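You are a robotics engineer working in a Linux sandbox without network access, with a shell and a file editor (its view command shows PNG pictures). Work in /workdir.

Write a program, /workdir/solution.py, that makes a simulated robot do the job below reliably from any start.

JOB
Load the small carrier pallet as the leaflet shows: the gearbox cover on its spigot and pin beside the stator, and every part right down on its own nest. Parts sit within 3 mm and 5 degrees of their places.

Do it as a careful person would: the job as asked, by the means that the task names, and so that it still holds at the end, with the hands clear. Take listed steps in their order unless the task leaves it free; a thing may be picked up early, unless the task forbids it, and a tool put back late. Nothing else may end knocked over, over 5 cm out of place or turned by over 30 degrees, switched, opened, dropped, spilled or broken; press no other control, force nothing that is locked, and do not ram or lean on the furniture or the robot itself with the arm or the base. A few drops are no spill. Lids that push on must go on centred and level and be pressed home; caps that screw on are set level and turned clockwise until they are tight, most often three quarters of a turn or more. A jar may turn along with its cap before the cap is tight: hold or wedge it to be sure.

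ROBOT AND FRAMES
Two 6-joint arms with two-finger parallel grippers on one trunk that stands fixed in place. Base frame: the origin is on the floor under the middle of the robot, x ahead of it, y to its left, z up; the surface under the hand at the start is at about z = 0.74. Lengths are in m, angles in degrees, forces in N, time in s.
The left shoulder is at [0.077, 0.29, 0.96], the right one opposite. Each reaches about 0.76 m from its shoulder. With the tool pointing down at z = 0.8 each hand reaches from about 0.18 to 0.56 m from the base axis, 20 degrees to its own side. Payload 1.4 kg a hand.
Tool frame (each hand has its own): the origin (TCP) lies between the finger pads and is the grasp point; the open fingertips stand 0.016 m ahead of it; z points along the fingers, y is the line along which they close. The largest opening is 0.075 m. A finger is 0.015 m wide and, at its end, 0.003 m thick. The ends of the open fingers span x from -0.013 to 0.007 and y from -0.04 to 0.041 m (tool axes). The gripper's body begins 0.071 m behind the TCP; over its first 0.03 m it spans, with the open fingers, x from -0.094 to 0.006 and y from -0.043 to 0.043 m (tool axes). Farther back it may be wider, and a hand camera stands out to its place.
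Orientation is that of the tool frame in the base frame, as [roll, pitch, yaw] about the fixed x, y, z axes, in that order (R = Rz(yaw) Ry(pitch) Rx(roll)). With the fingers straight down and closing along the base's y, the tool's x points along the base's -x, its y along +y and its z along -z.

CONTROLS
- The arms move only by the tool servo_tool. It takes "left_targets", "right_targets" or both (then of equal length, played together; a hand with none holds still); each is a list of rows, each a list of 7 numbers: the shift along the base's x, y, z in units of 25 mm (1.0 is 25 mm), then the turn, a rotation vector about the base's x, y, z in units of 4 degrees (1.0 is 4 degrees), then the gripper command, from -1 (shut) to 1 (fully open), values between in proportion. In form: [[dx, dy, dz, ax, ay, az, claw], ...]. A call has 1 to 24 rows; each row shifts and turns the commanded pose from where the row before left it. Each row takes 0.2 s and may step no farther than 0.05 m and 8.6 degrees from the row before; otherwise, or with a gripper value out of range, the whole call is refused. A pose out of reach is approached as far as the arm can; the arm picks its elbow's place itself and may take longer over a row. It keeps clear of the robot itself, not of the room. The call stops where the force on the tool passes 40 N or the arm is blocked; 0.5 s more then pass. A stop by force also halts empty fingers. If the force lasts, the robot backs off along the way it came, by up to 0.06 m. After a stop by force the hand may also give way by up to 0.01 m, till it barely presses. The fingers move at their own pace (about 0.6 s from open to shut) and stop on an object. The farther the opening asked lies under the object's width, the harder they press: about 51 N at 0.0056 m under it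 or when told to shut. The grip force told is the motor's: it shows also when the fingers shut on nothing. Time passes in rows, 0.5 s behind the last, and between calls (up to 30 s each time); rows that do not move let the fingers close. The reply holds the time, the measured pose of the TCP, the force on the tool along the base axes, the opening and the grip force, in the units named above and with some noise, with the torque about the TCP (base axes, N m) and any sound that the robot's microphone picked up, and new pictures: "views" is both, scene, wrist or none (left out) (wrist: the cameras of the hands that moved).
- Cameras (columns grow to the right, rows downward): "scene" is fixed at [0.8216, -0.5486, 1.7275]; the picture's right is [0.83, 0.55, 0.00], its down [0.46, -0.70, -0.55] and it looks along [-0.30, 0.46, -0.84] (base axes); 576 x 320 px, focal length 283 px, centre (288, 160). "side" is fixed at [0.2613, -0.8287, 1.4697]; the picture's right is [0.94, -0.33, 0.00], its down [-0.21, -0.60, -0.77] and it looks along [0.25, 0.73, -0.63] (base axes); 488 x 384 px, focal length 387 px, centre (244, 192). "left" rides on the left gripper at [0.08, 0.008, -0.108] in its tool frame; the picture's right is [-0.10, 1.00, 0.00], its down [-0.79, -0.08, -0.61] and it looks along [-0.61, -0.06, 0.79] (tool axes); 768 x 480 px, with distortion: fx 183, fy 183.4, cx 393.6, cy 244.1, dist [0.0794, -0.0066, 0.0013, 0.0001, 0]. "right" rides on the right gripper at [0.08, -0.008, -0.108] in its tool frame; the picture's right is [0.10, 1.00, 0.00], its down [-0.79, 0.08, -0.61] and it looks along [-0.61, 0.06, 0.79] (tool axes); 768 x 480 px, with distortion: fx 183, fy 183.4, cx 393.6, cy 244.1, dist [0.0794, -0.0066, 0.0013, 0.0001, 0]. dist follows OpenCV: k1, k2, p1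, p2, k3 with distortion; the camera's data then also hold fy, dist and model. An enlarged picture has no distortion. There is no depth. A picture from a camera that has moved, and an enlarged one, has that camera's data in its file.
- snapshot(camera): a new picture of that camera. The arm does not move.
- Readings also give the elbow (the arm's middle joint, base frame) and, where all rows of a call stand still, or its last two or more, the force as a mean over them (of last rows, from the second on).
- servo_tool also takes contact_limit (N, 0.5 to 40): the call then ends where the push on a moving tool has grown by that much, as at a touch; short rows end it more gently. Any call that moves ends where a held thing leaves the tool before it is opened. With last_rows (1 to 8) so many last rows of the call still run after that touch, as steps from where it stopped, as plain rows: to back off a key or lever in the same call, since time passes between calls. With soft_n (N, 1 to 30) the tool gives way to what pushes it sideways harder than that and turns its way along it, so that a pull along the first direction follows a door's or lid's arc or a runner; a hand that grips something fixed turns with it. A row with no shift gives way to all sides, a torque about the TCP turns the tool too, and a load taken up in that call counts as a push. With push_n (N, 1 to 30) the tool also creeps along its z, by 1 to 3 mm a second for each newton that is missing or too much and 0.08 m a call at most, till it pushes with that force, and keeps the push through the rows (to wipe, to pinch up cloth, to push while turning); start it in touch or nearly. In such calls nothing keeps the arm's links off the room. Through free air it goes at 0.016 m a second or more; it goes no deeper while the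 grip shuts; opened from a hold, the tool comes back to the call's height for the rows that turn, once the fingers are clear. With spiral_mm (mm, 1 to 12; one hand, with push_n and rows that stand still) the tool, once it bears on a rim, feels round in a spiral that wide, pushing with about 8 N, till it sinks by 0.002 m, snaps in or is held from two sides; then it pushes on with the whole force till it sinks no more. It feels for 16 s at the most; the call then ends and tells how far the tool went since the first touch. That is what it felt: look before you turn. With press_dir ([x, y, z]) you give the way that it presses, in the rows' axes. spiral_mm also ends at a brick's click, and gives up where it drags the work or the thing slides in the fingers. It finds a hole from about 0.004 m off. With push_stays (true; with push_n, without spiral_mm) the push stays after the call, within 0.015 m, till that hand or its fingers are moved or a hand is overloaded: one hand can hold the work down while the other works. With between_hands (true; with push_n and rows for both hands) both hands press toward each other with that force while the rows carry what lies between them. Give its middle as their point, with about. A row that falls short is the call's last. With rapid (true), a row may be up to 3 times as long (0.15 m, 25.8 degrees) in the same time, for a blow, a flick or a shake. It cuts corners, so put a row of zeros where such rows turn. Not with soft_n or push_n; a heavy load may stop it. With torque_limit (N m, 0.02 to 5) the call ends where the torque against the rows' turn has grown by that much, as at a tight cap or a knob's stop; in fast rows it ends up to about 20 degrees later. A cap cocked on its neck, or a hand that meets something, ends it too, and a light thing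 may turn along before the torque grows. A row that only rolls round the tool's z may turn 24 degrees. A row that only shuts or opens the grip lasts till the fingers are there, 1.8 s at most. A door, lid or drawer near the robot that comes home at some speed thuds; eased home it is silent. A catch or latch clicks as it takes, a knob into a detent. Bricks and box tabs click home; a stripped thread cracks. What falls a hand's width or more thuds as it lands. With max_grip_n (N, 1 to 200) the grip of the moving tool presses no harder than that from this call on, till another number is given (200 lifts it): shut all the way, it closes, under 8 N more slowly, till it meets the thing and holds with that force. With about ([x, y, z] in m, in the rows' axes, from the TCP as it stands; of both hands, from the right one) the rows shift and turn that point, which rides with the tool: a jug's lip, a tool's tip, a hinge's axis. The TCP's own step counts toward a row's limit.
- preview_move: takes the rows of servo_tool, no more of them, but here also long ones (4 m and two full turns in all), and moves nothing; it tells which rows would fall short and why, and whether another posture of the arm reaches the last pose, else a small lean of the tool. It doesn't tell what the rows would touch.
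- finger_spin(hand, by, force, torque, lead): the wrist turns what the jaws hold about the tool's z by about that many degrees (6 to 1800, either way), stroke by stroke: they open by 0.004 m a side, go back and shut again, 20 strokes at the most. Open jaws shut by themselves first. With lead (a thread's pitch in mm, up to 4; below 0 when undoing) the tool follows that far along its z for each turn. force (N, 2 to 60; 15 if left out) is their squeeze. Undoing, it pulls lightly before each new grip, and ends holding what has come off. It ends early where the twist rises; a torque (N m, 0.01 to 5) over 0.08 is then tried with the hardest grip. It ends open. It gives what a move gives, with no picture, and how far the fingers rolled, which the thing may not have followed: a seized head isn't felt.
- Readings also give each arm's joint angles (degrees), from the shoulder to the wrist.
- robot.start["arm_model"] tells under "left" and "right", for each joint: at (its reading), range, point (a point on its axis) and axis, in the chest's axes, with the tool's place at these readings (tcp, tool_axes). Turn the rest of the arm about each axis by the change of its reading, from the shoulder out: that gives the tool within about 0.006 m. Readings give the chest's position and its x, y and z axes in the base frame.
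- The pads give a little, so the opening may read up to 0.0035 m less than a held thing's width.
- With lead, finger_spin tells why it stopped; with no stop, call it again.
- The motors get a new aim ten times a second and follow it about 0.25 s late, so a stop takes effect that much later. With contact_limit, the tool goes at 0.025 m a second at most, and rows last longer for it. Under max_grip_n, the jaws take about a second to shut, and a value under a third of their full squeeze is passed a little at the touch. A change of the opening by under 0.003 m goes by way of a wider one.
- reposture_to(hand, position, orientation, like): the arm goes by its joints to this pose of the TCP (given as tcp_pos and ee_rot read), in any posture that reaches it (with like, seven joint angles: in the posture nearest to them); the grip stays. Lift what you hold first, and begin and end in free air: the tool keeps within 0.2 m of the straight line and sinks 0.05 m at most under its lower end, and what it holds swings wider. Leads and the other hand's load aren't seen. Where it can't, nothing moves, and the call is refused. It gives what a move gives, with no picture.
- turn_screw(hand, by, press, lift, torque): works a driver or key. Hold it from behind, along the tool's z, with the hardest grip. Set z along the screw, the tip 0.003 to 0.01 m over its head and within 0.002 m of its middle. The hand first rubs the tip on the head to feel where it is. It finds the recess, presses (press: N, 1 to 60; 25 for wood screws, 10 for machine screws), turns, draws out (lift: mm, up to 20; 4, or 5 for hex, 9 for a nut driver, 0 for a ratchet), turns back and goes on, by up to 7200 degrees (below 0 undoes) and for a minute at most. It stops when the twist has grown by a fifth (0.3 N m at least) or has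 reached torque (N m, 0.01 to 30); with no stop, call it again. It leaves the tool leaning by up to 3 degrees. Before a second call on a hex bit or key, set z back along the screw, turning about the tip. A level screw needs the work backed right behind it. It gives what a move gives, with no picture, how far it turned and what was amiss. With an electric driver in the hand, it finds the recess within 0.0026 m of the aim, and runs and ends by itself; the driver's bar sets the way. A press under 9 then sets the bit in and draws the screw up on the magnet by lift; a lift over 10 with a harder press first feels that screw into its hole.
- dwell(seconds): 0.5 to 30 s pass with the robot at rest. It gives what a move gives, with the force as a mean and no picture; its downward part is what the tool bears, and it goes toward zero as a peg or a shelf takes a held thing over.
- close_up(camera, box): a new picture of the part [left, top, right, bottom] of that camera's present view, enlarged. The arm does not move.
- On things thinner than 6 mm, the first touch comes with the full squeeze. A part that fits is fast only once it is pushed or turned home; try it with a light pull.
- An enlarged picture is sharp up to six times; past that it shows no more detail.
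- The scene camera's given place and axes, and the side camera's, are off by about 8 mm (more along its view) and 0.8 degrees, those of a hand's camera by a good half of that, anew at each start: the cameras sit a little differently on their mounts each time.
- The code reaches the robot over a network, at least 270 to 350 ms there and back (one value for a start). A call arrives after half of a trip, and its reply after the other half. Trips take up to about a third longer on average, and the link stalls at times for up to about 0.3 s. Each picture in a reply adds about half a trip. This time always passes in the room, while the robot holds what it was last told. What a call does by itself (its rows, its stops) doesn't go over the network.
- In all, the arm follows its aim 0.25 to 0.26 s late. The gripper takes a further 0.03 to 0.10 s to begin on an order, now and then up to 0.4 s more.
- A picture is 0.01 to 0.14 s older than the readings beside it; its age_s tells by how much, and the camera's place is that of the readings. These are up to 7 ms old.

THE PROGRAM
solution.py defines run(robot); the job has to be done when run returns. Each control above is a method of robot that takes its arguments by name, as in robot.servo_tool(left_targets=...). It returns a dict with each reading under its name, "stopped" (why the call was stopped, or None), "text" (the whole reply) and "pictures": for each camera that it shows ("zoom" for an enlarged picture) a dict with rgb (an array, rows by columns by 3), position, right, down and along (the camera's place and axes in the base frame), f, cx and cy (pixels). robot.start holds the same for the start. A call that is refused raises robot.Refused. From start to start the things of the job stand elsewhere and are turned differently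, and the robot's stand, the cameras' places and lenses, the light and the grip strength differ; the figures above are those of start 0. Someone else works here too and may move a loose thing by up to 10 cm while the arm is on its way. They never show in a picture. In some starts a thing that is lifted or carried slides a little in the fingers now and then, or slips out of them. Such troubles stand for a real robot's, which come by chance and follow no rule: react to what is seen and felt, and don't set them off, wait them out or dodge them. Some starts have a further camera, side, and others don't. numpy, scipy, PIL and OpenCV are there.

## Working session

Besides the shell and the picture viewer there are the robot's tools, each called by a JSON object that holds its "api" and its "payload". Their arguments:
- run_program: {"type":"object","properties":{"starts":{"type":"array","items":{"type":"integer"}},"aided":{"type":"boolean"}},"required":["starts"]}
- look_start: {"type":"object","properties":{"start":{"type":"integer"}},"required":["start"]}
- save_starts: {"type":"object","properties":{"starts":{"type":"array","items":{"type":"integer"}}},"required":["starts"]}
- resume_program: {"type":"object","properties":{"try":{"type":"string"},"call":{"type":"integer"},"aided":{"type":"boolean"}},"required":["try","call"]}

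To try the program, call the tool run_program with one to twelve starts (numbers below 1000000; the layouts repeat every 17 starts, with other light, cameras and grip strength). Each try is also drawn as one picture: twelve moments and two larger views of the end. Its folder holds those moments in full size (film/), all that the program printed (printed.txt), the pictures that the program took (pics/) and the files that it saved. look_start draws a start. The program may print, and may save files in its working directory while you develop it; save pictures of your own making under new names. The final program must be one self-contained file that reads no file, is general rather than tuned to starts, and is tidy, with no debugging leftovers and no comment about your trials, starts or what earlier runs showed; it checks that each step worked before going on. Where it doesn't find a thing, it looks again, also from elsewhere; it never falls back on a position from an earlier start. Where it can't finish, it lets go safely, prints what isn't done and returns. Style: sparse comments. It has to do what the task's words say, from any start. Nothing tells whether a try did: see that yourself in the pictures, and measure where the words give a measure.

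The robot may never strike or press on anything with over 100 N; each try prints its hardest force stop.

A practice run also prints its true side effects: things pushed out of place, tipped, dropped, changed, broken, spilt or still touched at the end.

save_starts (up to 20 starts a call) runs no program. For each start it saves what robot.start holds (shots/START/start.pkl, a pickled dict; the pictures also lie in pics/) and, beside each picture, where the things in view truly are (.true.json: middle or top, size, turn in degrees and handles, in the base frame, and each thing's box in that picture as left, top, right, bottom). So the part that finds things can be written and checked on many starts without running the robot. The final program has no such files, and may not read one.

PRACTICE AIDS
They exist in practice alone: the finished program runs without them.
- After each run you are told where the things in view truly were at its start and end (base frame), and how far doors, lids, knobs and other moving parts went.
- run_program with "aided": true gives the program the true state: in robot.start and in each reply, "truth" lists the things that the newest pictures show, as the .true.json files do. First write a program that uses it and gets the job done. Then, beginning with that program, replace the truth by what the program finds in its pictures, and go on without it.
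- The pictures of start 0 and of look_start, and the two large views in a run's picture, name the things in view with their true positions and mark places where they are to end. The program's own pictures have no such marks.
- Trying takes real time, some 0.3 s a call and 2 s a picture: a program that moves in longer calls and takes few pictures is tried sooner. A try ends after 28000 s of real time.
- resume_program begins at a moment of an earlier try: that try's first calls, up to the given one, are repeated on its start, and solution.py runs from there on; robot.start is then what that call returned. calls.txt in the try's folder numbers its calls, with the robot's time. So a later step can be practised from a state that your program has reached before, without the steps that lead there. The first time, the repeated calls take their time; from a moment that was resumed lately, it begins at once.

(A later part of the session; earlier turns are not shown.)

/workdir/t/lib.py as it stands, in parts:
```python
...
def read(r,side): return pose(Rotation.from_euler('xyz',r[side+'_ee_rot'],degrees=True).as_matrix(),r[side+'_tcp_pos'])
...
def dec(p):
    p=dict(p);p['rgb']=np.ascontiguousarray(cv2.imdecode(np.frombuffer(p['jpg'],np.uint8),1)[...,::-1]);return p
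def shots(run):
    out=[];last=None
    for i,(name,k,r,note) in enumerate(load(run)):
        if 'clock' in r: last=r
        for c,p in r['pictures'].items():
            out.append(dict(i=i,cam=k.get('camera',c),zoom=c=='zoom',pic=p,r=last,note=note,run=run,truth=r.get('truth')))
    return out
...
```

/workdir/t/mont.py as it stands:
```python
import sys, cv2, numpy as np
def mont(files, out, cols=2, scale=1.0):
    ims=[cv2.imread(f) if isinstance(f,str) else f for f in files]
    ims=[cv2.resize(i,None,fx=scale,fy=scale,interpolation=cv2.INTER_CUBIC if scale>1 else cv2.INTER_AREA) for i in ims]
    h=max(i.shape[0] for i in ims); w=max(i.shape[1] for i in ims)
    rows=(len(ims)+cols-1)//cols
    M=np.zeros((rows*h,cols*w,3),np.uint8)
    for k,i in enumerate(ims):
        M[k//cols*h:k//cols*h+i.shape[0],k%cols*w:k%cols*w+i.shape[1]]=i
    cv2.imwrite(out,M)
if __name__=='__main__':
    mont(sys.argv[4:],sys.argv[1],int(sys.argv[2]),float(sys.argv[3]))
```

```bash
cd /workdir && cat src/d_view.py t/lib.py t/rec.py t/e1.py
```

```text
# ---------------------------------------------------------------- pictures

def camera_pose(picture):
    U, _, V = np.linalg.svd(np.c_[picture["right"], picture["down"], picture["along"]])
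    return pose(U @ V, picture["position"])


def spread(shift, turn):
    """A pose covariance from standard deviations in mm and degrees."""
    return np.diag(np.r_[np.broadcast_to(shift, 3) * MM, np.broadcast_to(turn, 3) * DEG] ** 2)


def carried(cov, lever):
    """A pose covariance, told about a point that lies `lever` from its own."""
    A = np.eye(6)
    A[:3, 3:] = np.cross(np.eye(3), lever).T
    return A @ cov @ A.T


def lookup(image, uv):
    uv = np.asarray(uv, np.float32)
    flat = uv.reshape(-1, 2)
    padded = np.zeros((len(flat) // 1024 + 1) * 2048, np.float32)
    padded[:flat.size] = flat.ravel()
    values = cv2.remap(image, padded.reshape(-1, 1024, 2), None, cv2.INTER_LINEAR)
    return values.reshape((-1,) + image.shape[2:])[:len(flat)].reshape(uv.shape[:-1] + image.shape[2:])


class Fit:
    """A pose found in a picture; `match` is the share of the `count` visible edge points that lie on edges."""

    def __init__(self, T, cov, match=0.0, count=0):
        self.T, self.cov, self.match, self.count = T, cov, match, count


class View:
    """A picture without distortion, its camera pose and its edges."""

    def __init__(self, picture, T=None):
        self.T = camera_pose(picture) if T is None else T
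        self.f, self.centre = picture["f"], np.array([picture["cx"], picture["cy"]]) - 0.5
        self.rgb = np.asarray(picture["rgb"], np.float32)
        self.size = np.array(self.rgb.shape[1::-1])
        self.free = np.zeros(self.rgb.shape[:2], np.float32)
        self.free[3:-3, 3:-3] = 1
        self.others = []
        r, g, b = cv2.split(np.log(self.rgb + 25))
        self.tone = cv2.merge([cv2.GaussianBlur(c, None, s) for c, s in
                               (((r + g + b) / 3, 0.8), (1.3 * (r - b), 1.2), (1.3 * (2 * g - r - b), 1.2))])
        self.gx, self.gy = [cv2.Sobel(self.tone, -1, k, 1 - k) / 8 for k in (1, 0)]
        power = (self.gx ** 2 + self.gy ** 2).sum(-1)
        self.faint = max(2.2 * np.sqrt(np.percentile(power[::3, ::3], 35)), 0.012)
        self.grain = cv2.merge([(self.gx ** 2 - self.gy ** 2).sum(-1), 2 * (self.gx * self.gy).sum(-1)])
        self.grain /= (cv2.dilate(power, np.ones((3, 3))) + 2 * self.faint ** 2)[..., None]
        self.blurred = {}

    def project(self, points):
        P = (points - self.T[:3, 3]) @ self.T[:3, :3]
        return P[..., :2] / np.maximum(P[..., 2:], 1e-3) * self.f + self.centre

    def scale(self, point):
        """Pixels per metre at a point."""
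        return self.f / max((point - self.T[:3, 3]) @ self.T[:3, 2], 0.03)

    def outline(self, shape, T, cut=True):
        """A shape's visible edge points, with their pixels and their normals in the picture."""
        eye = apply(inv(T), self.T[:3, 3])
        points, tangents = shape.edges(eye)
        keep = ~shape.hides(points, eye)
        points, tangents = apply(T, points), tangents @ T[:3, :3].T
        uv = self.project(points)
        if cut:
            keep &= lookup(self.free, uv) > 0.5
            for other, at in self.others:
                if other is not shape:
                    back = inv(at)
                    keep[keep] = ~other.hides(apply(back, points[keep]), apply(back, self.T[:3, 3]))
        along = unit(self.project(points + tangents * 1e-4) - uv)
        self.kept = keep
        return points[keep], uv[keep], along[keep, ::-1] * [1, -1]

    def grain_at(self, uv, normals, blur):
        """How well edges of these normals agree with the picture at these pixels."""
        level = max(int(round(2 * np.log2(max(blur, 0.1)))), 0)
        if level not in self.blurred:
            sigma = 2 ** (level / 2)
            self.blurred[level] = cv2.GaussianBlur(self.grain * self.free[..., None], None, sigma) * np.hypot(sigma, 1)
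        c, s = np.moveaxis(lookup(self.blurred[level], uv), -1, 0)
        nx, ny = normals[..., 0], normals[..., 1]
        return np.minimum(c * (nx * nx - ny * ny) + s * 2 * nx * ny, 0.8)

    def motion(self, points, origin):
        """The pixels' derivatives by a pose step about the origin: points x 2 x 6."""
        R = self.T[:3, :3]
        P = (points - self.T[:3, 3]) @ R
        by_shift = (R.T[:2] - (P[:, :2] / P[:, 2:])[..., None] * R.T[2]) * (self.f / P[:, 2, None, None])
        return np.concatenate([by_shift, np.cross((points - origin)[:, None], by_shift)], -1)

    def peaks(self, uv, normals, reach):
        """The strongest edges across each edge point: their offsets in pixels and their weights."""
        s = np.arange(-reach - 1, reach + 2)
        at = uv[:, None] + s[:, None] * normals[:, None]
        gx, gy = lookup(self.gx, at), lookup(self.gy, at)
        across = ((gx * normals[:, :1, None] + gy * normals[:, 1:, None]) ** 2).sum(-1)
        aligned = across / ((gx * gx + gy * gy).sum(-1) + 1e-9)
        g = np.sqrt(across)
        a, b, c = g[:, :-2], g[:, 1:-1], g[:, 2:]
        weight = ((b > a) & (b >= c)) * b ** 3 / (b ** 3 + (1.3 * self.faint) ** 3) * aligned[:, 1:-1] ** 3
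        weight *= lookup(self.free, at)[:, 1:-1]
        offset = s[1:-1] + np.clip(0.5 * (c - a) / np.maximum(2 * b - a - c, 1e-9), -0.5, 0.5)
        best = np.argsort(-weight * b, 1)[:, :5]
        return np.take_along_axis(offset, best, 1), np.take_along_axis(weight, best, 1)

    def refine(self, shape, T, cov, start=None, reach=8):
        """Pulls a shape onto the picture's edges; T and cov are what is known beforehand."""
        fit, known = Fit(T if start is None else start, cov), np.linalg.inv(cov)
        while True:
            points, uv, normals = self.outline(shape, fit.T)
            if len(points) < 12:
                return Fit(T, cov)
            J = np.einsum("ni,nij->nj", normals, self.motion(points, fit.T[:3, 3]))
            offset, weight = self.peaks(uv, normals, int(reach) + 1)
            pull, step = known @ difference(T, fit.T), np.zeros(6)
            for sigma in np.geomspace(reach / 2, max(reach / 5, 0.7), 6):
                like = weight * np.exp(-0.5 * ((offset - (J @ step)[:, None]) / sigma) ** 2)
                share = like / (like.sum(1, keepdims=True) + 0.3) / (1.5 * sigma) ** 2
                H = (J.T * share.sum(1)) @ J + known
                step = np.linalg.solve(H, J.T @ (share * offset).sum(1) + pull)
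            miss = offset - (J @ step)[:, None]
            match = (weight * np.exp(-0.5 * (miss / 1.2) ** 2)).max(1).mean()
            fit = Fit(nudged(fit.T, step), np.linalg.inv(H), match, len(points))
            if reach <= 2.5:
                return fit
            reach = max(reach * 0.6, 2.5)

    def search(self, shape, T, cov, tries=3):
        """Finds a shape anywhere within what cov allows, by sliding it over the picture first."""
        points, uv, normals = self.outline(shape, T)
        if len(points) < 12:
            return Fit(T, cov)
        thin = slice(None, None, len(points) // 300 + 1)
        M = self.motion(points[thin], T[:3, 3])
        _, sizes, ways = np.linalg.svd(M.reshape(-1, 6) @ np.linalg.cholesky(cov) / np.sqrt(len(M)), full_matrices=False)
        pitch = np.clip(np.sqrt(sizes[0] * sizes[1]) / 7, 1.5, 4)
        pitch = max(pitch, (sizes[:3].prod() / 30) ** (1 / 3))
        counts = (2.8 * sizes[:3] / pitch / [1, 1, 1.5]).astype(int)
        grid = np.stack(np.meshgrid(*[np.linspace(-2.8, 2.8, 2 * n + 1) * (n > 0) for n in counts]), -1).reshape(-1, 3)
        grid = grid[norm(grid) < 3.3]
        steps = grid @ ways[:3] @ np.linalg.cholesky(cov).T
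        moved = uv[thin] + np.einsum("nij,kj->kni", M, steps, optimize=True)
        score = self.grain_at(moved, normals[thin], pitch * 0.7).mean(1) - 0.002 * norm(grid) ** 2
        fits, top = [], score.max()
        while len(fits) < tries and score.max() >= top - 0.35 * abs(top):
            k = score.argmax()
            fits.append(self.refine(shape, T, cov, nudged(T, steps[k]), max(2 * pitch, min(2 * sizes[3], 12), 5)))
            score[norm((grid - grid[k]) * sizes[:3]) < 3 * pitch] = -9
        return max(fits, key=lambda fit: fit.match)
import pickle,glob,sys,time
for _f in sorted(glob.glob('/workdir/src/*.py')): exec(compile(open(_f).read(),_f,'exec'))
np.set_printoptions(precision=3,suppress=True,linewidth=170)
sys.path.insert(0,'/workdir/t')
from mont import mont
def read(r,side): return pose(Rotation.from_euler('xyz',r[side+'_ee_rot'],degrees=True).as_matrix(),r[side+'_tcp_pos'])
def load(run): return pickle.load(open(f'/workdir/runs/{run}/log.pkl','rb'))
def dec(p):
    p=dict(p);p['rgb']=np.ascontiguousarray(cv2.imdecode(np.frombuffer(p['jpg'],np.uint8),1)[...,::-1]);return p
def shots(run):
    out=[];last=None
    for i,(name,k,r,note) in enumerate(load(run)):
        if 'clock' in r: last=r
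        for c,p in r['pictures'].items():
            out.append(dict(i=i,cam=k.get('camera',c),zoom=c=='zoom',pic=p,r=last,note=note,run=run,truth=r.get('truth')))
    return out
def cam(p): 
    U,_,V=np.linalg.svd(np.c_[p['right'],p['down'],p['along']]);return pose(U@V,p['position'])
def ortho(p,T,c,z,half=(0.22,0.18),res=0.0005):
    ys,xs=np.meshgrid(np.arange(half[0],-half[0],-res),np.arange(half[1],-half[1],-res))
    P=apply(inv(T),np.stack([xs+c[0],ys+c[1],np.full_like(xs,z)],-1))
    im=cv2.remap(p['rgb'],(P[...,0]/P[...,2]*p['f']+p['cx']-.5).astype('f4'),(P[...,1]/P[...,2]*p['f']+p['cy']-.5).astype('f4'),cv2.INTER_CUBIC)[...,::-1].copy()
    return im
def draw(v,items,scale=1,im=None):
    if im is None: im=cv2.resize(v.rgb[...,::-1].astype(np.uint8),None,fx=scale,fy=scale,interpolation=cv2.INTER_CUBIC)
    for it in items:
        _,uv,n=v.outline(it[0],it[1]);col=it[2] if len(it)>2 else (0,0,255)
        for p in uv: cv2.circle(im,tuple((((p+.5)*scale-.5)*16).astype(int)),12,col,-1,cv2.LINE_AA,4)
    return im
def text(im,s,y=16):
    cv2.putText(im,s,(4,y),0,0.5,(0,0,0),3);cv2.putText(im,s,(4,y),0,0.5,(0,255,255),1);return im
class FixedN:
    "evaluate a shape builder with the sample counts frozen"
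def bundle(views,poses,build,par,free,sig=2.0,reach=5,iters=3,posecov=None,verbose=True,parsig=3.0):
    "views: list of View; poses: object poses; build(par)->Shape"
    par={k:v+(np.random.uniform(.01,.03) if k in free else 0) for k,v in par.items()}
    for it in range(iters):
        sh=build(par);alts=[]
        for k in free:
            for e in(1e-5,-1e-5):
                a=build({**par,k:par[k]+e})
                if len(a.points)==len(sh.points) and len(a.sides)==len(sh.sides): break
            alts.append((a,e))
        H=np.eye(len(free))/parsig**2;g=np.zeros(len(free));ms=[]
        for i,v in enumerate(views):
            f=v.refine(sh,poses[i],spread(10,3) if posecov is None else posecov,reach=max(reach,2.5));poses[i]=f.T;ms.append(f.match)
            P,uv,n=v.outline(sh,f.T);keep=v.kept
            if len(P)<20: continue
            M=np.einsum('ni,nij->nj',n,v.motion(P,f.T[:3,3]));eye=apply(inv(f.T),v.T[:3,3]);P0=sh.edges(eye)[0][keep]
            Ml=M[:,:3]@f.T[:3,:3]
            B=np.stack([((a.edges(eye)[0][keep]-P0)/e*Ml).sum(1) for a,e in alts],1)
            off,w=v.peaks(uv,n,int(reach));like=w*np.exp(-.5*(off/sig)**2);sh_=like/(like.sum(1,keepdims=True)+.3);W=sh_.sum(1);y=(sh_*off).sum(1)
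            A=np.c_[M,B];HH=(A.T*W)@A;gg=A.T@y
            K=HH[6:,:6]@np.linalg.inv(HH[:6,:6]+np.linalg.inv(spread(10,3) if posecov is None else posecov))
            H+=HH[6:,6:]-K@HH[:6,6:];g+=gg[6:]-K@gg[:6]
        d=np.linalg.solve(H,g)*1.3
        for k,x in zip(free,d): par[k]+=x
        if verbose: print('match %.3f min %.2f step %.2f'%(np.mean(ms),np.min(ms),abs(d).max()),end=' | ')
    if verbose: print()
    return par,np.array(ms)
def mkview(s,thr=62):
    v=View(dec(s['pic']))
    dark=cv2.morphologyEx((cv2.GaussianBlur(v.rgb.max(-1),None,2)<thr).astype('u1'),cv2.MORPH_OPEN,np.ones((21,21)))
    v.free*=1-cv2.dilate(dark,np.ones((15,15)));return v
def joints(r,side):
    j=np.radians(r[side+'_joint angles']);s=-1 if side=='left' else 1
    q=np.array([s*j[0],j[1],j[3],j[4],s*(j[5]-np.pi/2),s*j[6]])
    W=1/np.repeat([.12*MM,.035*DEG],3);J=jacobian(side,q)*W[:,None]
    return q+np.linalg.solve(J.T@J+np.eye(6)/(.035*DEG)**2,J.T@(W*difference(read(r,side),forward(side,q))))
def plot(series,w=500,h=250,step=1.0):
    im=np.full((h,w,3),255,np.uint8);A=np.array(series);lo,hi=A.min(),A.max()+1e-9
    Y=lambda y:(h-5-(y-lo)/(hi-lo)*(h-10))
    for g in np.arange(np.ceil(lo/step)*step,hi,step): cv2.line(im,(0,int(Y(g))),(w,int(Y(g))),(215,215,215))
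    for s,c in zip(A,[(200,0,0),(0,0,220),(0,150,0),(0,0,0)]): cv2.polylines(im,[np.c_[np.linspace(2,w-2,len(s)),Y(s)].astype(np.int32)],False,c,1,cv2.LINE_AA)
    return cv2.rectangle(im,(0,0),(w-1,h-1),0)
def last(n=1): return [d.split('/')[-1] for d in sorted(glob.glob('/workdir/runs/*'))[-n:]]

import pickle as _pk
class Rec:
    def __init__(s, robot):
        s.r = robot; s.log = []; s.start = robot.start; s.Refused = robot.Refused; s.note = None
        s.add('start', {}, robot.start)
    def add(s, name, k, r):
        d = {a: b for a, b in r.items() if a != 'pictures'}
        d['pictures'] = {c: dict({a: b for a, b in p.items() if a != 'rgb'}, jpg=cv2.imencode('.jpg', np.ascontiguousarray(p['rgb'][..., ::-1]), [1, 97, cv2.IMWRITE_JPEG_SAMPLING_FACTOR, cv2.IMWRITE_JPEG_SAMPLING_FACTOR_444])[1].tobytes()) for c, p in r.get('pictures', {}).items()}
        s.log.append((name, k, d, s.note))
    def __getattr__(s, name):
        def f(**k):
            r = getattr(s.r, name)(**k); s.add(name, k, r); return r
        return f
    def save(s):
        _pk.dump(s.log, open('log.pkl', 'wb'))
_run = run
def run(robot):
    np.set_printoptions(precision=4, suppress=True, linewidth=170)
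    rec = Rec(robot)
    import io, contextlib
    buf = io.StringIO()
    try:
        with contextlib.redirect_stdout(buf):
            _run(rec)
    finally:
        rec.save()
        open('out.txt', 'w').write(buf.getvalue())
        print(buf.getvalue()[-200:])

def read(r,side): return pose(Rotation.from_euler('xyz',r[side+'_ee_rot'],degrees=True).as_matrix(),r[side+'_tcp_pos'])
class A:
    def __init__(s,robot,side):
        s.robot=robot;s.side=side;s.cmd=read(robot.start,side);s.g=1;s.r=robot.start
        p=robot.start['pictures'][side]
        s.mount=inv(s.cmd)@pose(np.c_[p['right'],p['down'],p['along']],p['position'])
    def go(s,T,hold=0,v=0.03,**k):
        q0,q1=inverse(s.side,s.cmd),inverse(s.side,T);n=int(max(norm(T[:3,3]-s.cmd[:3,3])/v,abs(q1-q0).max()/(7*DEG)))+1
        while True:
            P=[forward(s.side,q0+(q1-q0)*i/n) for i in range(n+1)];D=np.array([difference(b,a) for a,b in zip(P,P[1:])])
            if norm(D[:,:3]).max()<0.045 and norm(D[:,3:]).max()<8*DEG: break
            n+=1
        rows=[list(np.r_[d[:3]/0.025,d[3:]/(4*DEG),s.g]) for d in D]+[[0,0,0,0,0,0,s.g]]*hold
        s.robot.note=(s.side,T)
        while rows:
            s.r=s.robot.servo_tool(**{s.side+'_targets':rows[:24]},**k);rows=rows[24:]
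            if s.r['stopped']: print('STOP',s.r['stopped'])
        s.cmd=T
        return s.r
    def relax(s):
        s.go(read(s.r,s.side))
    def zoom(s,pts,zmin=1.0):
        C=read(s.r,s.side)@s.mount;P=apply(inv(C),pts);xy=P[:,:2]/np.maximum(P[:,2:],0.01);r2=np.minimum((xy**2).sum(1,keepdims=True),5)
        uv=xy*(1+0.0794*r2-0.0066*r2*r2)*183+[393.6,244.1]
        lo=np.clip(uv.min(0),0,[700,420]);hi=np.clip(uv.max(0),lo+20,[768,480])
        return s.robot.close_up(camera=s.side,box=[int(lo[0]),int(lo[1]),int(hi[0]),int(hi[1])])
def cube(c,h): return np.array(c)+np.array([[a,b,d] for a in(-1,1) for b in(-1,1) for d in(-1,1)])*h
def fixed(robot,cam,pts):
    c=robot.start['pictures'][cam];d=pts-c['position'];u=c['cx']+c['f']*(d@c['right'])/(d@c['along']);v=c['cy']+c['f']*(d@c['down'])/(d@c['along']);H,W=c['rgb'].shape[:2]
    b=[int(max(u.min(),0)),int(max(v.min(),0)),int(min(u.max(),W)),int(min(v.max(),H))]
    if b[2]-b[0]>8 and b[3]-b[1]>8: return robot.close_up(camera=cam,box=b)
```

```bash
cd /workdir && cat t/pal.py t/parts.py t/e1b.py t/lay.py; python3 t/lay.py 0 1 2 3 4 5 6 7 8 9 10 11 12 13 14 15 16 | cut -c1-400; ls runs runs/008_start0 start0/pics shots/0 shots/0/pics
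```

```text
exec(open('/workdir/t/lib.py').read())
par=dict(z=24,px=145,py=190,bx=135,by=180,br=4,bz=27.5,rz=17,rw=208,ri=193,rl=110,fw=163,fi=148,fl=61,rbx=85,rby=200.5,fbx=155.5,fby=40,rbz=21,ch=2)
N=dict(c=(70,106,24,39,10,53),s=(-75,119,26,35,7,48),g=(-51,8.5,15.5,30,7.5,48),w=(-48.5,-149,15,30,9.7,43),n=(-113,-148,12,30,7.2,39),t=(70,-106,47,28.5,27.5,40),p=(45,7,9,40,2.5,47.5))
for k,v in N.items(): par.update({k+'_'+a:b for a,b in zip(('x','y','R','Z','r','z'),v)})
for k,v in dict(pc=(-116,8,16,40,6.5),rc=(-83.5,-70,18,43,8),A=(127,126,7,40,0),B=(27,148.5,7,40,0)).items(): par.update({k+'_'+a:b for a,b in zip(('x','y','R','Z','r'),v)})
for k in N: par[k+'_c']=2 if k!='p' else 1
def build(p):
    s=Shape(3).block(-p['px'],p['px'],-p['py'],p['py'],8,p['z'])
    for k in N:
        at=(p[k+'_x'],p[k+'_y']);s.drum(p[k+'_R'],p['z'],p[k+'_Z'],at).drum(p[k+'_r'],p[k+'_Z'],p[k+'_z'],at,chamfer=p[k+'_c'])
    for k in('pc','rc','A','B'): s.drum(p[k+'_R'],p['z'],p[k+'_Z'],(p[k+'_x'],p[k+'_y']),bore=p[k+'_r'])
    for a in(-1,1):
        for b in(-1,0,1): s.drum(p['br'],p['z'],p['bz'],(b*p['bx'],a*p['by']))
        s.block(-p['rl'],p['rl'],*sorted([a*p['ri'],a*p['rw']]),0,p['rz']).block(*sorted([a*p['fi'],a*p['fw']]),-p['fl'],p['fl'],0,p['rz'])
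        s.path([(-p['rl'],a*p['rw'],p['z0']),(p['rl'],a*p['rw'],p['z0'])],3).path([(a*p['fw'],-p['fl'],p['z0']),(a*p['fw'],p['fl'],p['z0'])],3)
        for b in(-1,1): s.drum(p['br'],p['rz'],p['rbz'],(b*p['rbx'],a*p['rby'])).drum(p['br'],p['rz'],p['rbz'],(a*p['fbx'],b*p['fby']))
    return s
par['z0']=0
if __name__=='__main__':
    sh=build(par);print(len(sh.points),len(sh.sides))
    V=[];Ts=[];ims=[];t=time.time();meta=[]
    for run,c in(('005_start0',(0.57,0.05)),('005_start5',(0.57,0)),('005_start11',(0.57,0))):
        for s in [s for s in shots(run) if s['zoom']]:
            v=View(dec(s['pic']));T=pose(p=[*c,0.74])
            dark=cv2.morphologyEx((cv2.GaussianBlur(v.rgb.max(-1),None,2)<62).astype('u1'),cv2.MORPH_OPEN,np.ones((21,21)))
            v.free*=1-cv2.dilate(dark,np.ones((15,15)))
            f=v.search(sh,T,carried(spread(7,3 if s['cam'] in('left','right') else 0.8),T[:3,3]-v.T[:3,3]))
            print('%.2f'%f.match,end=' ')
            meta.append((run,s['i'],f.T,f.match))
            if len(meta)%22==3: ims.append(draw(v,[(sh,f.T)]))
    print(time.time()-t)
    pickle.dump(meta,open('/workdir/t/palmeta.pkl','wb'))
    mont(ims,'/workdir/t/a.png',2,1)
exec(open('/workdir/t/lib.py').read())
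def lugged(s,R,z,lugs,r,half):
    "rim with pointed lugs"
    A=[np.degrees(np.arctan2(y,x)) for x,y in lugs];o=np.argsort(A)
    for i,j in zip(o,np.roll(o,-1)):
        a=A[i];b=A[j]+360*(A[j]<a)
        s.ring(R,z,arc=(a+half[i],b-half[j]))
        c=np.array(lugs[i]);ang=[]
        for sg in(-1,1):
            foot=R*np.array([np.cos((a+sg*half[i])*DEG),np.sin((a+sg*half[i])*DEG)]);d=foot-c
            t=np.arctan2(d[1],d[0])-sg*np.arccos(r/norm(d));ang.append(a+wrap(t-a*DEG)/DEG)
            s.path([(*foot,z),(*(c+r*np.array([np.cos(t),np.sin(t)])),z)])
        s.ring(r,z,c,ang)
def xy(p,k,n): return [(p[f'{k}{i}x'],p[f'{k}{i}y']) for i in range(n)]
def put(k,L): return {f'{k}{i}{a}':v for i,c in enumerate(L) for a,v in zip('xy',c)}
def bearing(p): return Shape(2).drum(p['R'],p['z0'],p['h']-p['c'],bore=0).ring(p['R']-p['c'],p['h']).ring(p['s1'],p['zs']).ring(p['s0'],p['zs']).ring(p['b'],p['zb'])
def gear(p): return Shape(2).solid(p['root'],0,p['z1']).ring(p['root'],p['z1']).drum(p['R'],p['z1'],p['h'],bore=p['b'])
def pinion(p): return Shape(1.5).drum(p['r0'],p['z0'],15).solid(14,16,p['z1']-3).solid(p['root'],15,p['z1']).ring(p['root'],p['z1']).drum(p['r'],p['z1'],p['h'],chamfer=p['c'])
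def rotor(p): return Shape(2).drum(p['r0'],p['zb'],p['z0']).drum(p['R'],p['z0'],p['z1']).ring(p['R'],p['za']).ring(p['R'],p['zc']).solid(11.5,p['z1'],p['zn']).drum(p['r'],p['zn'],p['h'],chamfer=p['c'])
def stator(p):
    s=Shape(2.5).solid(52,0,p['h']-1,bore=29).solid(p['R'],p['h']-4,p['h'],bore=29).wall(p['Rb'],0,p['h']-4).ring(p['Ri'],p['h'])
    for k in range(4): s.ring(p['Rb'],p[f'z{k}'])
    L=xy(p,'l',4);lugged(s,p['R'],p['h'],L,p['lr'],[p[f'a{i}'] for i in range(4)])
    for c in L: s.ring(p['lh'],p['h'],c)
    for k in range(6):
        a=p['ph']+60*k
        s.ring(p['hr'],p['h'],(p['hR']*np.cos(a*DEG),p['hR']*np.sin(a*DEG))).ring(p['s0'],p['h'],arc=(a+11,a+49)).ring(p['s1'],p['h'],arc=(a+11,a+49))
    return s
def shield(p):
    s=Shape(2.5).solid(p['R']-.5,0,p['z']-.5).drum(p['r'],p['zh'],p['h'],bore=p['b']).ring(p['R1'],p['z1']).ring(p['R2'],p['z1'])
    L=xy(p,'l',6);lugged(s,p['R'],p['z'],L,p['lr'],[p[f'a{i}'] for i in range(6)]);lugged(s,p['Rb'],p['z0'],L,p['lr'],[p[f'a{i}'] for i in range(6)])
    for c in L: s.ring(p['lh'],p['zl'],c).solid(4,0,p['z']-.5,c).solid(7,0,p['z']-.5,np.array(c)*(1-6/norm(np.array(c))))
    return s
def cover(p):
    s=Shape(2.5).solid(59,0,18).solid(40,0,25).solid(28,0,18,(-22,-75)).solid(24,0,18,(0,-82)).solid(24,0,18,(-34,-45)).drum(p['r'],p['zh'],p['h'],bore=p['b'])
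    for c in xy(p,'l',11): s.drum(p['lr'],p['z0'],p['z'],c,bore=p['lh'])
    s.ring(p['yr'],p['yz'],(p['yx'],p['yy']))
    a,b=xy(p,'s',2)
    for r in(p['s0'],p['s1']):
        s.ring(r,p['sz'],a,(-85,95)).ring(r,p['sz'],b,(95,275))
        for sg in(-1,1): s.path([(a[0],a[1]+sg*r,p['sz']),(b[0],b[1]+sg*r,p['sz'])])
    for d in(0,p['ut']): s.path([(-20,p['u0']-d,p['uz']),(p['ux']+d,p['u0']-d,p['uz']),(p['ux']+d,p['u1']+d,p['uz']),(-20,p['u1']+d,p['uz'])])
    return s
M={'wide sealed bearing':(bearing,dict(R=23.5,z0=.8,h=14,c=1,s1=19.7,s0=13,zs=13.8,b=10.3,zb=13.5),['R','h'],(0,0)),
'narrow sealed bearing':(bearing,dict(R=17.5,z0=.6,h=11,c=.8,s1=14.7,s0=9.8,zs=10.8,b=7.8,zb=10.6),['R','h'],(0,0)),
'small drive gear':(gear,dict(root=24.5,z1=12,R=14,h=26,b=8),['h','root'],(0,0)),
'pinion shaft':(pinion,dict(r0=6,z0=1,z1=36,root=10.5,r=6,h=60,c=1),['h','z0'],(0,0)),
'finished rotor':(rotor,dict(r0=7.5,zb=1,z0=22,R=27,z1=57,za=25,zc=54,zn=63,r=5.5,h=84,c=1),['h','R'],(0,0)),
'small wound stator':(stator,dict(h=41,R=56,Rb=53,Ri=43.5,z0=1,z1=9,z2=18,z3=27,lr=4,lh=2,ph=-3.5,hr=1.8,hR=49.5,s0=47,s1=50.5,a0=12,a1=12,a2=12,a3=12,**put('l',[(52.8,-42.5),(34.3,58.8),(-48.8,40.3),(-46.8,-54.8)])),['h','R','ph'],(2,2.5)),
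'small end shield':(shield,dict(R=51.5,Rb=51.5,z=15,z0=.5,r=15,zh=18,h=32,b=7.5,R1=43.5,R2=41,z1=16,lr=4.5,lh=2,zl=15.5,**{f'a{i}':12 for i in range(6)},**put('l',[(57.7,-15.7),(32,-45.3),(-33,-48.7),(-53.3,7.7),(-33.3,48.7),(27.3,47)])),['h','R','l0y'],(2,0)),
'small gearbox cover':(cover,dict(r=20.3,zh=32,h=45,b=17.3,lr=5.7,z0=1,z=22,lh=2.2,yr=4.2,yz=24,yx=-25,yy=-98,s0=8.5,s1=11,sz=25,ut=2.5,u0=21,u1=-20,ux=-57,uz=33,**put('s',[(5,-80.7),(-26.7,-83.3)]),**put('l',[(65,-7.7),(51.3,-41),(29.3,-108.7),(-25,-107.7),(-54.3,-85),(-61,-26.7),(-60,27.3),(-36.7,54.3),(-2.3,65.7),(32.3,56.3),(57,30.3)])),['h','l3x','l3y'],(2,-21.5))}
RUNS=('006_start7','006_start6','007_start11','007_start12')
if __name__=='__main__':
  SS={r:shots(r) for r in RUNS};ims=[];out={}
  for name,(build,par,fix,off) in M.items():
    sh=build(par);V=[];Ts=[];ids=[]
    for r in RUNS:
        t=[t for t in SS[r][0]['truth'] if t['name']==name][0]
        if t['tilt']: continue
        T=pose(rz((t['yaw']+90)*DEG),[*t['centre'][:2],.74])@pose(p=[-off[0]*MM,-off[1]*MM,0])
        for s in SS[r]:
            if isinstance(s['note'],str) and s['note']==name:
                v=mkview(s,40);cov=carried(spread(8,2.5 if s['cam'] in('left','right') else .6),T[:3,3]-v.T[:3,3])
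                f=v.search(sh,T,cov);print('%.2f'%f.match,end=' ');v.blurred={}
                V.append((f.match,v,f.T,(r,s['i'])))
    top=np.median([x[0] for x in V]);V=[x for x in V if x[0]>top*.8];Ts=[x[2] for x in V];ids=[x[3] for x in V];V=[x[1] for x in V]
    free=[k for k in par if k not in fix]
    for sg,re,n in((4,10,4),(2,6,4),(1.2,4,4)): par,ms=bundle(V,Ts,build,par,free,sg,re,n,verbose=False,posecov=spread(5,1),parsig=1)
    print('\n',name,ms.round(2),{k:round(float(v),1) for k,v in par.items()})
    out[name]=(par,ids,Ts)
    for i in(len(V)-1,):
        im=draw(V[i],[(build(par),Ts[i])]);ims.append(im)
  pickle.dump(out,open('/workdir/t/parts.pkl','wb'))
  mont(ims,'/workdir/t/a.png',3,.72)
def run(robot):
    a=A(robot,'right')
    a.go(pose(tool_axes(20*DEG,20*DEG),[0.52,-0.12,0.88]),hold=2)
    q=inverse('right',a.cmd)
    for sg,n in((1,30),(-1,40),(1,40)):
        for i in range(n):
            q=q+sg*0.1*DEG*np.array([1,1,-1,1,1,1]);a.go(forward('right',q))
    for i in range(5): a.go(forward('right',q),hold=20)
    q=inverse('right',read(a.r,'right'))
    rng=np.random.default_rng(0)
    for i in range(40):
        q=q+rng.normal(size=6)*0.25*DEG
        amp=np.array([.6,1.6,1.5,1.4,1.5,1.3])*DEG*np.array([1,1,-1,1,1,1])*1.25
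        P=[a.cmd]+[forward('right',q+amp*(-1)**k*f) for k,f in enumerate(list(np.linspace(1,.5,12))+[0])]
        D=[difference(b,c) for c,b in zip(P,P[1:])];robot.note=('right',P[-1])
        a.r=robot.servo_tool(right_targets=[list(np.r_[d[:3]/0.025,d[3:]/(4*DEG),1]) for d in D]);a.cmd=P[-1]
import json,pickle,glob,numpy as np
import sys
for s in map(int,sys.argv[1:]):
    st=pickle.load(open(f'shots/{s}/start.pkl','rb'))
    th={}
    for f in glob.glob(f'shots/{s}/pics/*.true.json'):
        for t in json.load(open(f))['things']: th[t['name']]=t
    print(s, list(st['pictures']), 'scene',st['pictures']['scene']['position'],st['pictures']['scene']['f'],st['pictures']['scene']['rgb'].shape[:2], 'L',st['left_tcp_pos'],'R',st['right_tcp_pos'])
    print('   ','; '.join('%s %.3f %.3f %.3f y%d%s'%(k.replace('small ','').replace('sealed ','')[:9],*t['centre'],t['yaw'],' tilt%d'%t['tilt'] if t['tilt'] else '') for k,t in sorted(th.items())))
0 ['scene', 'right', 'left', 'side'] scene [ 0.8216 -0.5486  1.7275] 283.1 (320, 576) L [0.3093, 0.12, 1.0051] R [0.2715, -0.4461, 0.961]
    finished  0.376 -0.295 0.782 y0; narrow be 0.468 -0.395 0.745 y-79; pinion sh 0.469 -0.273 0.770 y-132; carrier p 0.570 0.050 0.766 y-90; drive gea 0.354 -0.143 0.753 y139; end shiel 0.516 0.432 0.756 y89; gearbox c 0.705 0.401 0.763 y-121; wound sta 0.763 -0.279 0.762 y-50; wide bear 0.392 -0.439 0.747 y-6
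1 ['scene', 'right', 'left', 'side'] scene [-0.0759 -1.0785  1.7586] 439.6 (320, 576) L [0.3172, 0.0919, 0.9649] R [0.2938, -0.1568, 0.9912]
    finished  0.299 -0.386 0.782 y121; narrow be 0.458 -0.424 0.745 y-124; pinion sh 0.451 -0.306 0.770 y-169; carrier p 0.570 -0.050 0.766 y-90; drive gea 0.302 -0.239 0.753 y-60; end shiel 0.322 0.156 0.756 y155; gearbox c 0.618 0.379 0.763 y104; wound sta 0.743 -0.457 0.762 y-121; wide bear 0.384 -0.419 0.747 y50
2 ['scene', 'right', 'left', 'side'] scene [0.3392 0.7887 1.5668] 346.5 (320, 576) L [0.2593, 0.0867, 1.0002] R [0.2628, -0.466, 0.9605]
    finished  0.408 -0.055 0.782 y164; narrow be 0.516 -0.376 0.745 y120; pinion sh 0.454 -0.443 0.770 y-102; carrier p 0.620 0.000 0.766 y-90; drive gea 0.349 -0.206 0.753 y139; end shiel 0.468 0.305 0.756 y155; gearbox c 0.752 0.369 0.763 y27; wound sta 0.794 -0.380 0.762 y-121; wide bear 0.496 -0.266 0.747 y-143
3 ['scene', 'right', 'left', 'side'] scene [-0.4041  0.8239  2.2936] 439.6 (320, 576) L [0.3398, 0.1999, 0.9652] R [0.2791, -0.4342, 0.9604]
    finished  0.561 -0.176 0.768 y-4 tilt85; narrow be 0.330 -0.398 0.745 y51; pinion sh 0.340 -0.387 0.781 y93; carrier p 0.570 0.050 0.766 y-90; drive gea 0.451 -0.288 0.753 y-41; end shiel 0.484 0.449 0.756 y78; gearbox c 0.691 0.372 0.763 y-20; wound sta 0.746 -0.344 0.762 y-17; wide bear 0.332 -0.175 0.747 y102
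4 ['scene', 'right', 'left', 'side'] scene [ 0.6699 -0.8131  1.7616] 439.6 (320, 576) L [0.2639, 0.4015, 0.9645] R [0.3137, -0.3487, 0.9596]
    finished  0.521 0.244 0.782 y130; narrow be 0.409 0.087 0.745 y115; pallet le 0.565 0.631 0.873 y-42; pinion sh 0.709 0.138 0.770 y57; carrier p 0.368 0.438 0.766 y-45; drive gea 0.296 0.135 0.753 y68; end shiel 0.079 0.647 0.756 y-131; gearbox c 0.258 0.832 0.763 y-178; wound sta 0.643 0.279 0.762 y-50; wide bear 0.450 -0.009 0.747 y-37
5 ['scene', 'right', 'left', 'side'] scene [ 0.1563 -0.8338  1.4968] 313.3 (320, 576) L [0.3133, 0.1134, 0.9648] R [0.34, -0.1999, 0.9644]
    finished  0.334 -0.064 0.782 y-144; narrow be 0.438 -0.246 0.745 y101; pinion sh 0.296 -0.368 0.770 y-163; carrier p 0.570 0.000 0.766 y-90; drive gea 0.300 -0.200 0.753 y152; end shiel 0.494 0.352 0.756 y36; gearbox c 0.771 0.369 0.763 y20; wound sta 0.708 -0.357 0.762 y38; wide bear 0.403 -0.518 0.747 y-77
6 ['scene', 'right', 'left', 'side'] scene [ 0.8231 -0.7656  2.0111] 397.0 (320, 576) L [0.2702, 0.0578, 1.0048] R [0.3229, -0.2316, 0.9931]
    finished  0.453 -0.366 0.766 y91 tilt90; narrow be 0.413 -0.285 0.745 y-148; pinion sh 0.281 -0.371 0.770 y-24; carrier p 0.570 -0.050 0.766 y-90; drive gea 0.313 -0.269 0.753 y67; end shiel 0.426 0.239 0.756 y62; gearbox c 0.680 0.312 0.763 y9; wound sta 0.723 -0.399 0.762 y-82; wide bear 0.521 -0.532 0.747 y-68
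7 ['scene', 'right', 'left', 'side'] scene [ 0.0186 -0.7884  2.0224] 430.5 (320, 576) L [0.2969, 0.1535, 1.004] R [0.3129, -0.1123, 0.9658]
    finished  0.411 -0.515 0.782 y125; narrow be 0.377 -0.360 0.745 y-45; pinion sh 0.426 -0.273 0.770 y-85; carrier p 0.570 -0.050 0.766 y-90; drive gea 0.458 -0.358 0.753 y77; end shiel 0.398 0.247 0.756 y145; gearbox c 0.617 0.323 0.763 y-84; wound sta 0.634 -0.513 0.762 y13; wide bear 0.373 -0.186 0.747 y-178
8 ['scene', 'right', 'left', 'side'] scene [0.5949 0.7206 1.659 ] 254.6 (320, 576) L [0.3165, 0.1024, 0.9656] R [0.2629, -0.4607, 1.0026]
    finished  0.526 -0.212 0.782 y3; narrow be 0.387 -0.326 0.745 y29; pinion sh 0.366 -0.398 0.770 y-121; carrier p 0.570 0.050 0.766 y-90; drive gea 0.407 -0.230 0.753 y-6; end shiel 0.288 0.389 0.756 y84; gearbox c 0.727 0.443 0.763 y-72; wound sta 0.712 -0.332 0.762 y-63; wide bear 0.455 -0.494 0.747 y2
9 ['scene', 'right', 'left', 'side'] scene [0.043  0.8322 1.5392] 392.7 (320, 576) L [0.321, 0.2283, 1.0288] R [0.2905, -0.4101, 0.9611]
    finished  0.574 -0.370 0.782 y-95; narrow be 0.444 -0.272 0.745 y-89; pinion sh 0.501 -0.325 0.770 y54; carrier p 0.570 0.150 0.766 y-90; drive gea 0.333 0.002 0.753 y-44; end shiel 0.380 0.478 0.756 y-170; gearbox c 0.625 0.557 0.763 y81; wound sta 0.776 -0.168 0.762 y-171; wide bear 0.310 -0.305 0.747 y119
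10 ['scene', 'right', 'left', 'side'] scene [-0.083   0.5497  1.7299] 435.8 (320, 576) L [0.3221, 0.2349, 0.9636] R [0.2862, -0.4233, 0.9615]
    finished  0.611 -0.157 0.782 y13; narrow be 0.390 -0.335 0.745 y33; pinion sh 0.246 -0.186 0.770 y132; carrier p 0.570 0.100 0.766 y-90; drive gea 0.527 -0.141 0.753 y166; end shiel 0.413 0.392 0.756 y118; gearbox c 0.764 0.447 0.763 y-27; wound sta 0.747 -0.336 0.762 y-35; wide bear 0.464 -0.295 0.747 y-98
11 ['scene', 'right', 'left', 'side'] scene [ 0.3854 -0.8315  1.4371] 297.5 (320, 576) L [0.3041, 0.1447, 1.016] R [0.2625, -0.4588, 1.0045]
    finished  0.366 -0.162 0.782 y-56; narrow be 0.435 -0.482 0.745 y128; pinion sh 0.389 -0.409 0.770 y176; carrier p 0.570 0.000 0.766 y-90; drive gea 0.323 -0.286 0.753 y-86; end shiel 0.348 0.305 0.756 y-140; gearbox c 0.623 0.415 0.763 y-105; wound sta 0.662 -0.330 0.762 y-93; wide bear 0.417 -0.285 0.747 y-39
12 ['scene', 'right', 'left', 'side'] scene [ 0.2243 -0.9221  1.8366] 385.5 (320, 576) L [0.3106, 0.1315, 0.9641] R [0.2975, -0.1499, 0.9637]
    finished  0.548 -0.180 0.782 y-91; narrow be 0.388 -0.457 0.745 y-121; pinion sh 0.443 -0.344 0.770 y83; carrier p 0.570 0.050 0.766 y-90; drive gea 0.317 -0.120 0.753 y159; end shiel 0.501 0.391 0.756 y59; gearbox c 0.766 0.403 0.763 y-13; wound sta 0.647 -0.331 0.762 y-16; wide bear 0.469 -0.420 0.747 y-128
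13 ['scene', 'right', 'left', 'side'] scene [0.0644 1.0612 1.6638] 439.6 (320, 576) L [0.3707, 0.2371, 0.965] R [0.279, -0.4381, 0.9891]
    finished  0.402 -0.360 0.782 y-21; narrow be 0.374 -0.266 0.745 y-46; pinion sh 0.390 -0.056 0.770 y153; carrier p 0.620 0.050 0.766 y-90; drive gea 0.500 -0.262 0.753 y154; end shiel 0.499 0.376 0.756 y-52; gearbox c 0.774 0.434 0.763 y35; wound sta 0.787 -0.330 0.762 y-144; wide bear 0.540 -0.488 0.747 y148
14 ['scene', 'right', 'left', 'side'] scene [0.8573 0.6094 1.6655] 313.3 (320, 576) L [0.3258, 0.2258, 0.9867] R [0.2984, -0.3973, 0.9971]
    finished  0.587 -0.186 0.782 y-171; narrow be 0.377 -0.292 0.745 y-2; pinion sh 0.292 -0.324 0.770 y-59; carrier p 0.570 0.100 0.766 y-90; drive gea 0.354 -0.192 0.753 y16; end shiel 0.322 0.384 0.756 y82; gearbox c 0.617 0.448 0.763 y-93; wound sta 0.726 -0.250 0.762 y116; wide bear 0.297 0.015 0.747 y-100
15 ['scene', 'right', 'left', 'side'] scene [ 0.3553 -0.8154  1.5268] 299.4 (320, 576) L [0.3222, 0.0843, 0.9667] R [0.2486, -0.4733, 0.962]
    finished  0.539 -0.287 0.782 y-154; narrow be 0.563 -0.521 0.745 y-39; pinion sh 0.375 -0.372 0.770 y9; carrier p 0.620 0.000 0.766 y-90; drive gea 0.406 -0.188 0.753 y-176; end shiel 0.383 0.281 0.756 y-30; gearbox c 0.791 0.352 0.763 y-7; wound sta 0.750 -0.361 0.762 y-133; wide bear 0.522 -0.408 0.747 y-67
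16 ['scene', 'right', 'left', 'side'] scene [ 0.6211 -0.6433  1.6224] 290.5 (320, 576) L [0.3215, 0.2299, 0.9942] R [0.2957, -0.4052, 0.9628]
    finished  0.374 -0.422 0.782 y140; narrow be 0.460 -0.428 0.745 y-78; pinion sh 0.447 -0.345 0.770 y-66; carrier p 0.570 0.100 0.766 y-90; drive gea 0.354 -0.118 0.753 y84; end shiel 0.384 0.410 0.756 y-32; gearbox c 0.735 0.467 0.763 y128; wound sta 0.710 -0.239 0.762 y-32; wide bear 0.319 0.022 0.747 y84
runs:
002_start0
004_start0
005_start0
005_start11
005_start5
006_start1
006_start11
006_start6
006_start7
007_start11
007_start12
008_start0
008_start5

runs/008_start0:
calls.txt
film
film.png
log.pkl
out.txt
pics
printed.txt
solution.py

shots/0:
pics
start.pkl

shots/0/pics:
000_left.json
000_left.png
000_left.true.json
000_right.json
000_right.png
000_right.true.json
000_scene.json
000_scene.png
000_scene.true.json
000_side.json
000_side.png
000_side.true.json

start0/pics:
000_left.json
000_left.png
000_right.json
000_right.png
000_scene.json
000_scene.png
000_side.json
000_side.png
```

View /workdir/start0/pics/000_side.png

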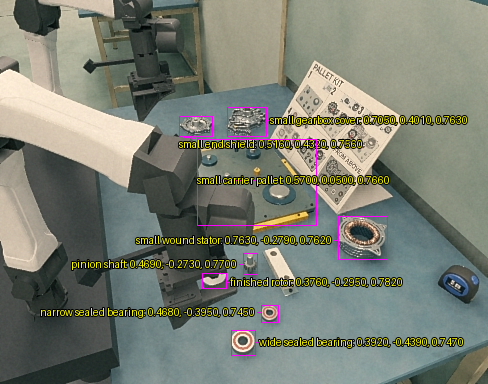

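```bash
cd /workdir && cat > t/v1.py <<'E'
exec(open('/workdir/t/lib.py').read())
for r in ('006_start7','007_start11','007_start12'):
    print(r,[(s['i'],s['cam'][0:2],s['note'][:11] if isinstance(s['note'],str) else '') for s in shots(r) if s['zoom']])
E
python3 t/v1.py | cut -c1-1800; cat t/mont.py
```

```text
006_start7 [(2, 'ri', ''), (4, 'ri', ''), (6, 'ri', ''), (9, 'le', ''), (11, 'le', ''), (13, 'le', ''), (15, 'sc', 'small gearb'), (16, 'si', 'small gearb'), (17, 'sc', 'small wound'), (18, 'si', 'small wound'), (19, 'sc', 'small end s'), (20, 'si', 'small end s'), (22, 'ri', 'small wound'), (24, 'ri', 'small wound'), (26, 'ri', 'small wound'), (28, 'ri', 'small wound'), (30, 'ri', 'small wound'), (32, 'ri', 'small wound'), (34, 'ri', 'small drive'), (36, 'ri', 'small drive'), (38, 'ri', 'small drive'), (41, 'ri', 'pinion shaf'), (43, 'ri', 'pinion shaf'), (45, 'ri', 'pinion shaf'), (47, 'ri', 'finished ro'), (49, 'ri', 'finished ro'), (51, 'ri', 'finished ro'), (53, 'ri', 'wide sealed'), (55, 'ri', 'wide sealed'), (57, 'ri', 'wide sealed'), (59, 'ri', 'narrow seal'), (61, 'ri', 'narrow seal'), (63, 'ri', 'narrow seal'), (65, 'ri', 'leaf'), (67, 'ri', 'n1'), (69, 'ri', 'n2'), (71, 'ri', 'n5'), (75, 'le', 'small gearb'), (77, 'le', 'small gearb'), (79, 'le', 'small gearb'), (81, 'le', 'small gearb'), (83, 'le', 'small gearb'), (85, 'le', 'small gearb'), (87, 'le', 'small end s'), (89, 'le', 'small end s'), (91, 'le', 'small end s'), (93, 'le', 'small end s'), (95, 'le', 'small end s'), (97, 'le', 'small end s'), (99, 'le', 'n3'), (101, 'le', 'n4')]
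007_start11 [(2, 'ri', ''), (4, 'ri', ''), (6, 'ri', ''), (9, 'le', ''), (11, 'le', ''), (13, 'le', ''), (15, 'sc', 'small gearb'), (16, 'si', 'small gearb'), (17, 'sc', 'small wound'), (18, 'si', 'small wound'), (19, 'sc', 'small end s'), (20, 'si', 'small end s'), (22, 'ri', 'small wound'), (24, 'ri', 'small wound'), (26, 'ri', 'small wound'), (28, 'ri', 'small wound'), (30, 'ri', 'small wound'), (32, 'ri', 'small wound'), (34, 'ri', 'small drive'), (36, 'ri', 'small drive'), (38, 'ri', 'small drive'), (40, 'ri', 'pinion shaf'), (42, 'ri', 'pinion shaf'), (44, 'ri', 'pinion shaf'), (47, 'ri', 'finished ro'), (49, 'ri', 'finished ro'), (51, 'ri', 'finished ro'), (53, 'ri', 'wide sealed'), (55, 'ri', 'wide sealed'), (57, 'ri', 'wide sealed'), (59, 'ri', 'narrow seal'), (61, 'ri', 'narrow seal'), (63, 'ri', 'narrow seal'), (65, 'ri', 'leaf'), (67, 'ri', 'n1'), (69, 'ri', 'n2'), (71, 'ri', 'n5'), (75, 'le', 'small gearb'), (77, 'le', 'small gearb'), (79, 'le', 'small gearb'), (81, 'le', 'small gearb'), (83, 'le', 'small gearb'), (85, 'le', 'small gearb'), (87, 'le', 'small end s'), (89, 'le', 'small end s'), (91, 'le', 'small end s'), (93, 'le', 'small end s'), (95, 'le', 'small end s'), (97, 'le', 'small end s'), (99, 'le', 'n3'), (101, 'le', 'n4')]
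007_start12 [(2, 'ri', ''), (4, 'ri', ''), (6, 'ri', ''), (9, 'le', ''), (11, 'le', ''), (13, 'le', ''), (15, 'sc', 'small gearb'), (16, 'si', 'small gearb'), (17, 'sc', 'small wound'), (18, 'si', 'small wound'), (19, 'sc', 'small end s'), (20, 'si', 'small end s'), (22, 'ri', 'small wound'), (24, 'ri', 'small wound'), (26, 'ri', 'small wound'), (28, 'ri', 'small wound'), (30, 'ri', 'small wound'), (32, 'ri', 'small wound'), (34, 'ri', 'small drive'), (36, 'ri', 'small drive'), (38, 'ri', 'small drive'), (40, 'ri', 'pinion shaf'), (42, 'ri', 'pinion shaf'), (44, 'ri', 'pinion shaf'), (46, 'ri', 'finished ro'), (48, 'ri', 'finished ro'), (50, 'ri', 'finished ro'), (52, 'ri', 'wide sealed'), (54, 'ri', 'wide sealed'), (56, 'ri', 'wide sealed'), (58, 'ri', 'narrow seal'), (60, 'ri', 'narrow seal'), (62, 'ri', 'narrow seal'), (64, 'ri', 'leaf'), (66, 'ri', 'n1'), (68, 'ri', 'n2'), (70, 'ri', 'n5'), (74, 'le', 'small gearb'), (76, 'le', 'small gearb'), (78, 'le', 'small gearb'), (80, 'le', 'small gearb'), (82, 'le', 'small gearb'), (84, 'le', 'small gearb'), (86, 'le', 'small end s'), (88, 'le', 'small end s'), (90, 'le', 'small end s'), (92, 'le', 'small end s'), (94, 'le', 'small end s'), (96, 'le', 'small end s'), (98, 'le', 'n3'), (100, 'le', 'n4')]
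import sys, cv2, numpy as np
def mont(files, out, cols=2, scale=1.0):
    ims=[cv2.imread(f) if isinstance(f,str) else f for f in files]
    ims=[cv2.resize(i,None,fx=scale,fy=scale,interpolation=cv2.INTER_CUBIC if scale>1 else cv2.INTER_AREA) for i in ims]
    h=max(i.shape[0] for i in ims); w=max(i.shape[1] for i in ims)
    rows=(len(ims)+cols-1)//cols
    M=np.zeros((rows*h,cols*w,3),np.uint8)
    for k,i in enumerate(ims):
        M[k//cols*h:k//cols*h+i.shape[0],k%cols*w:k%cols*w+i.shape[1]]=i
    cv2.imwrite(out,M)
if __name__=='__main__':
    mont(sys.argv[4:],sys.argv[1],int(sys.argv[2]),float(sys.argv[3]))
```

```bash
cd /workdir && cat > t/v1.py <<'E'
exec(open('/workdir/t/lib.py').read())
S={s['i']:s for s in shots(sys.argv[1]) if s['zoom']}
mont([cv2.resize(dec(S[int(i)]['pic'])['rgb'][...,::-1].copy(),(768,480)) for i in sys.argv[4:]],'/workdir/t/a.png',int(sys.argv[2]),float(sys.argv[3]))
E
python3 t/v1.py 007_start11 3 0.62 2 22 28 32 75 81 85 87 97
```

```text
(no output)
```

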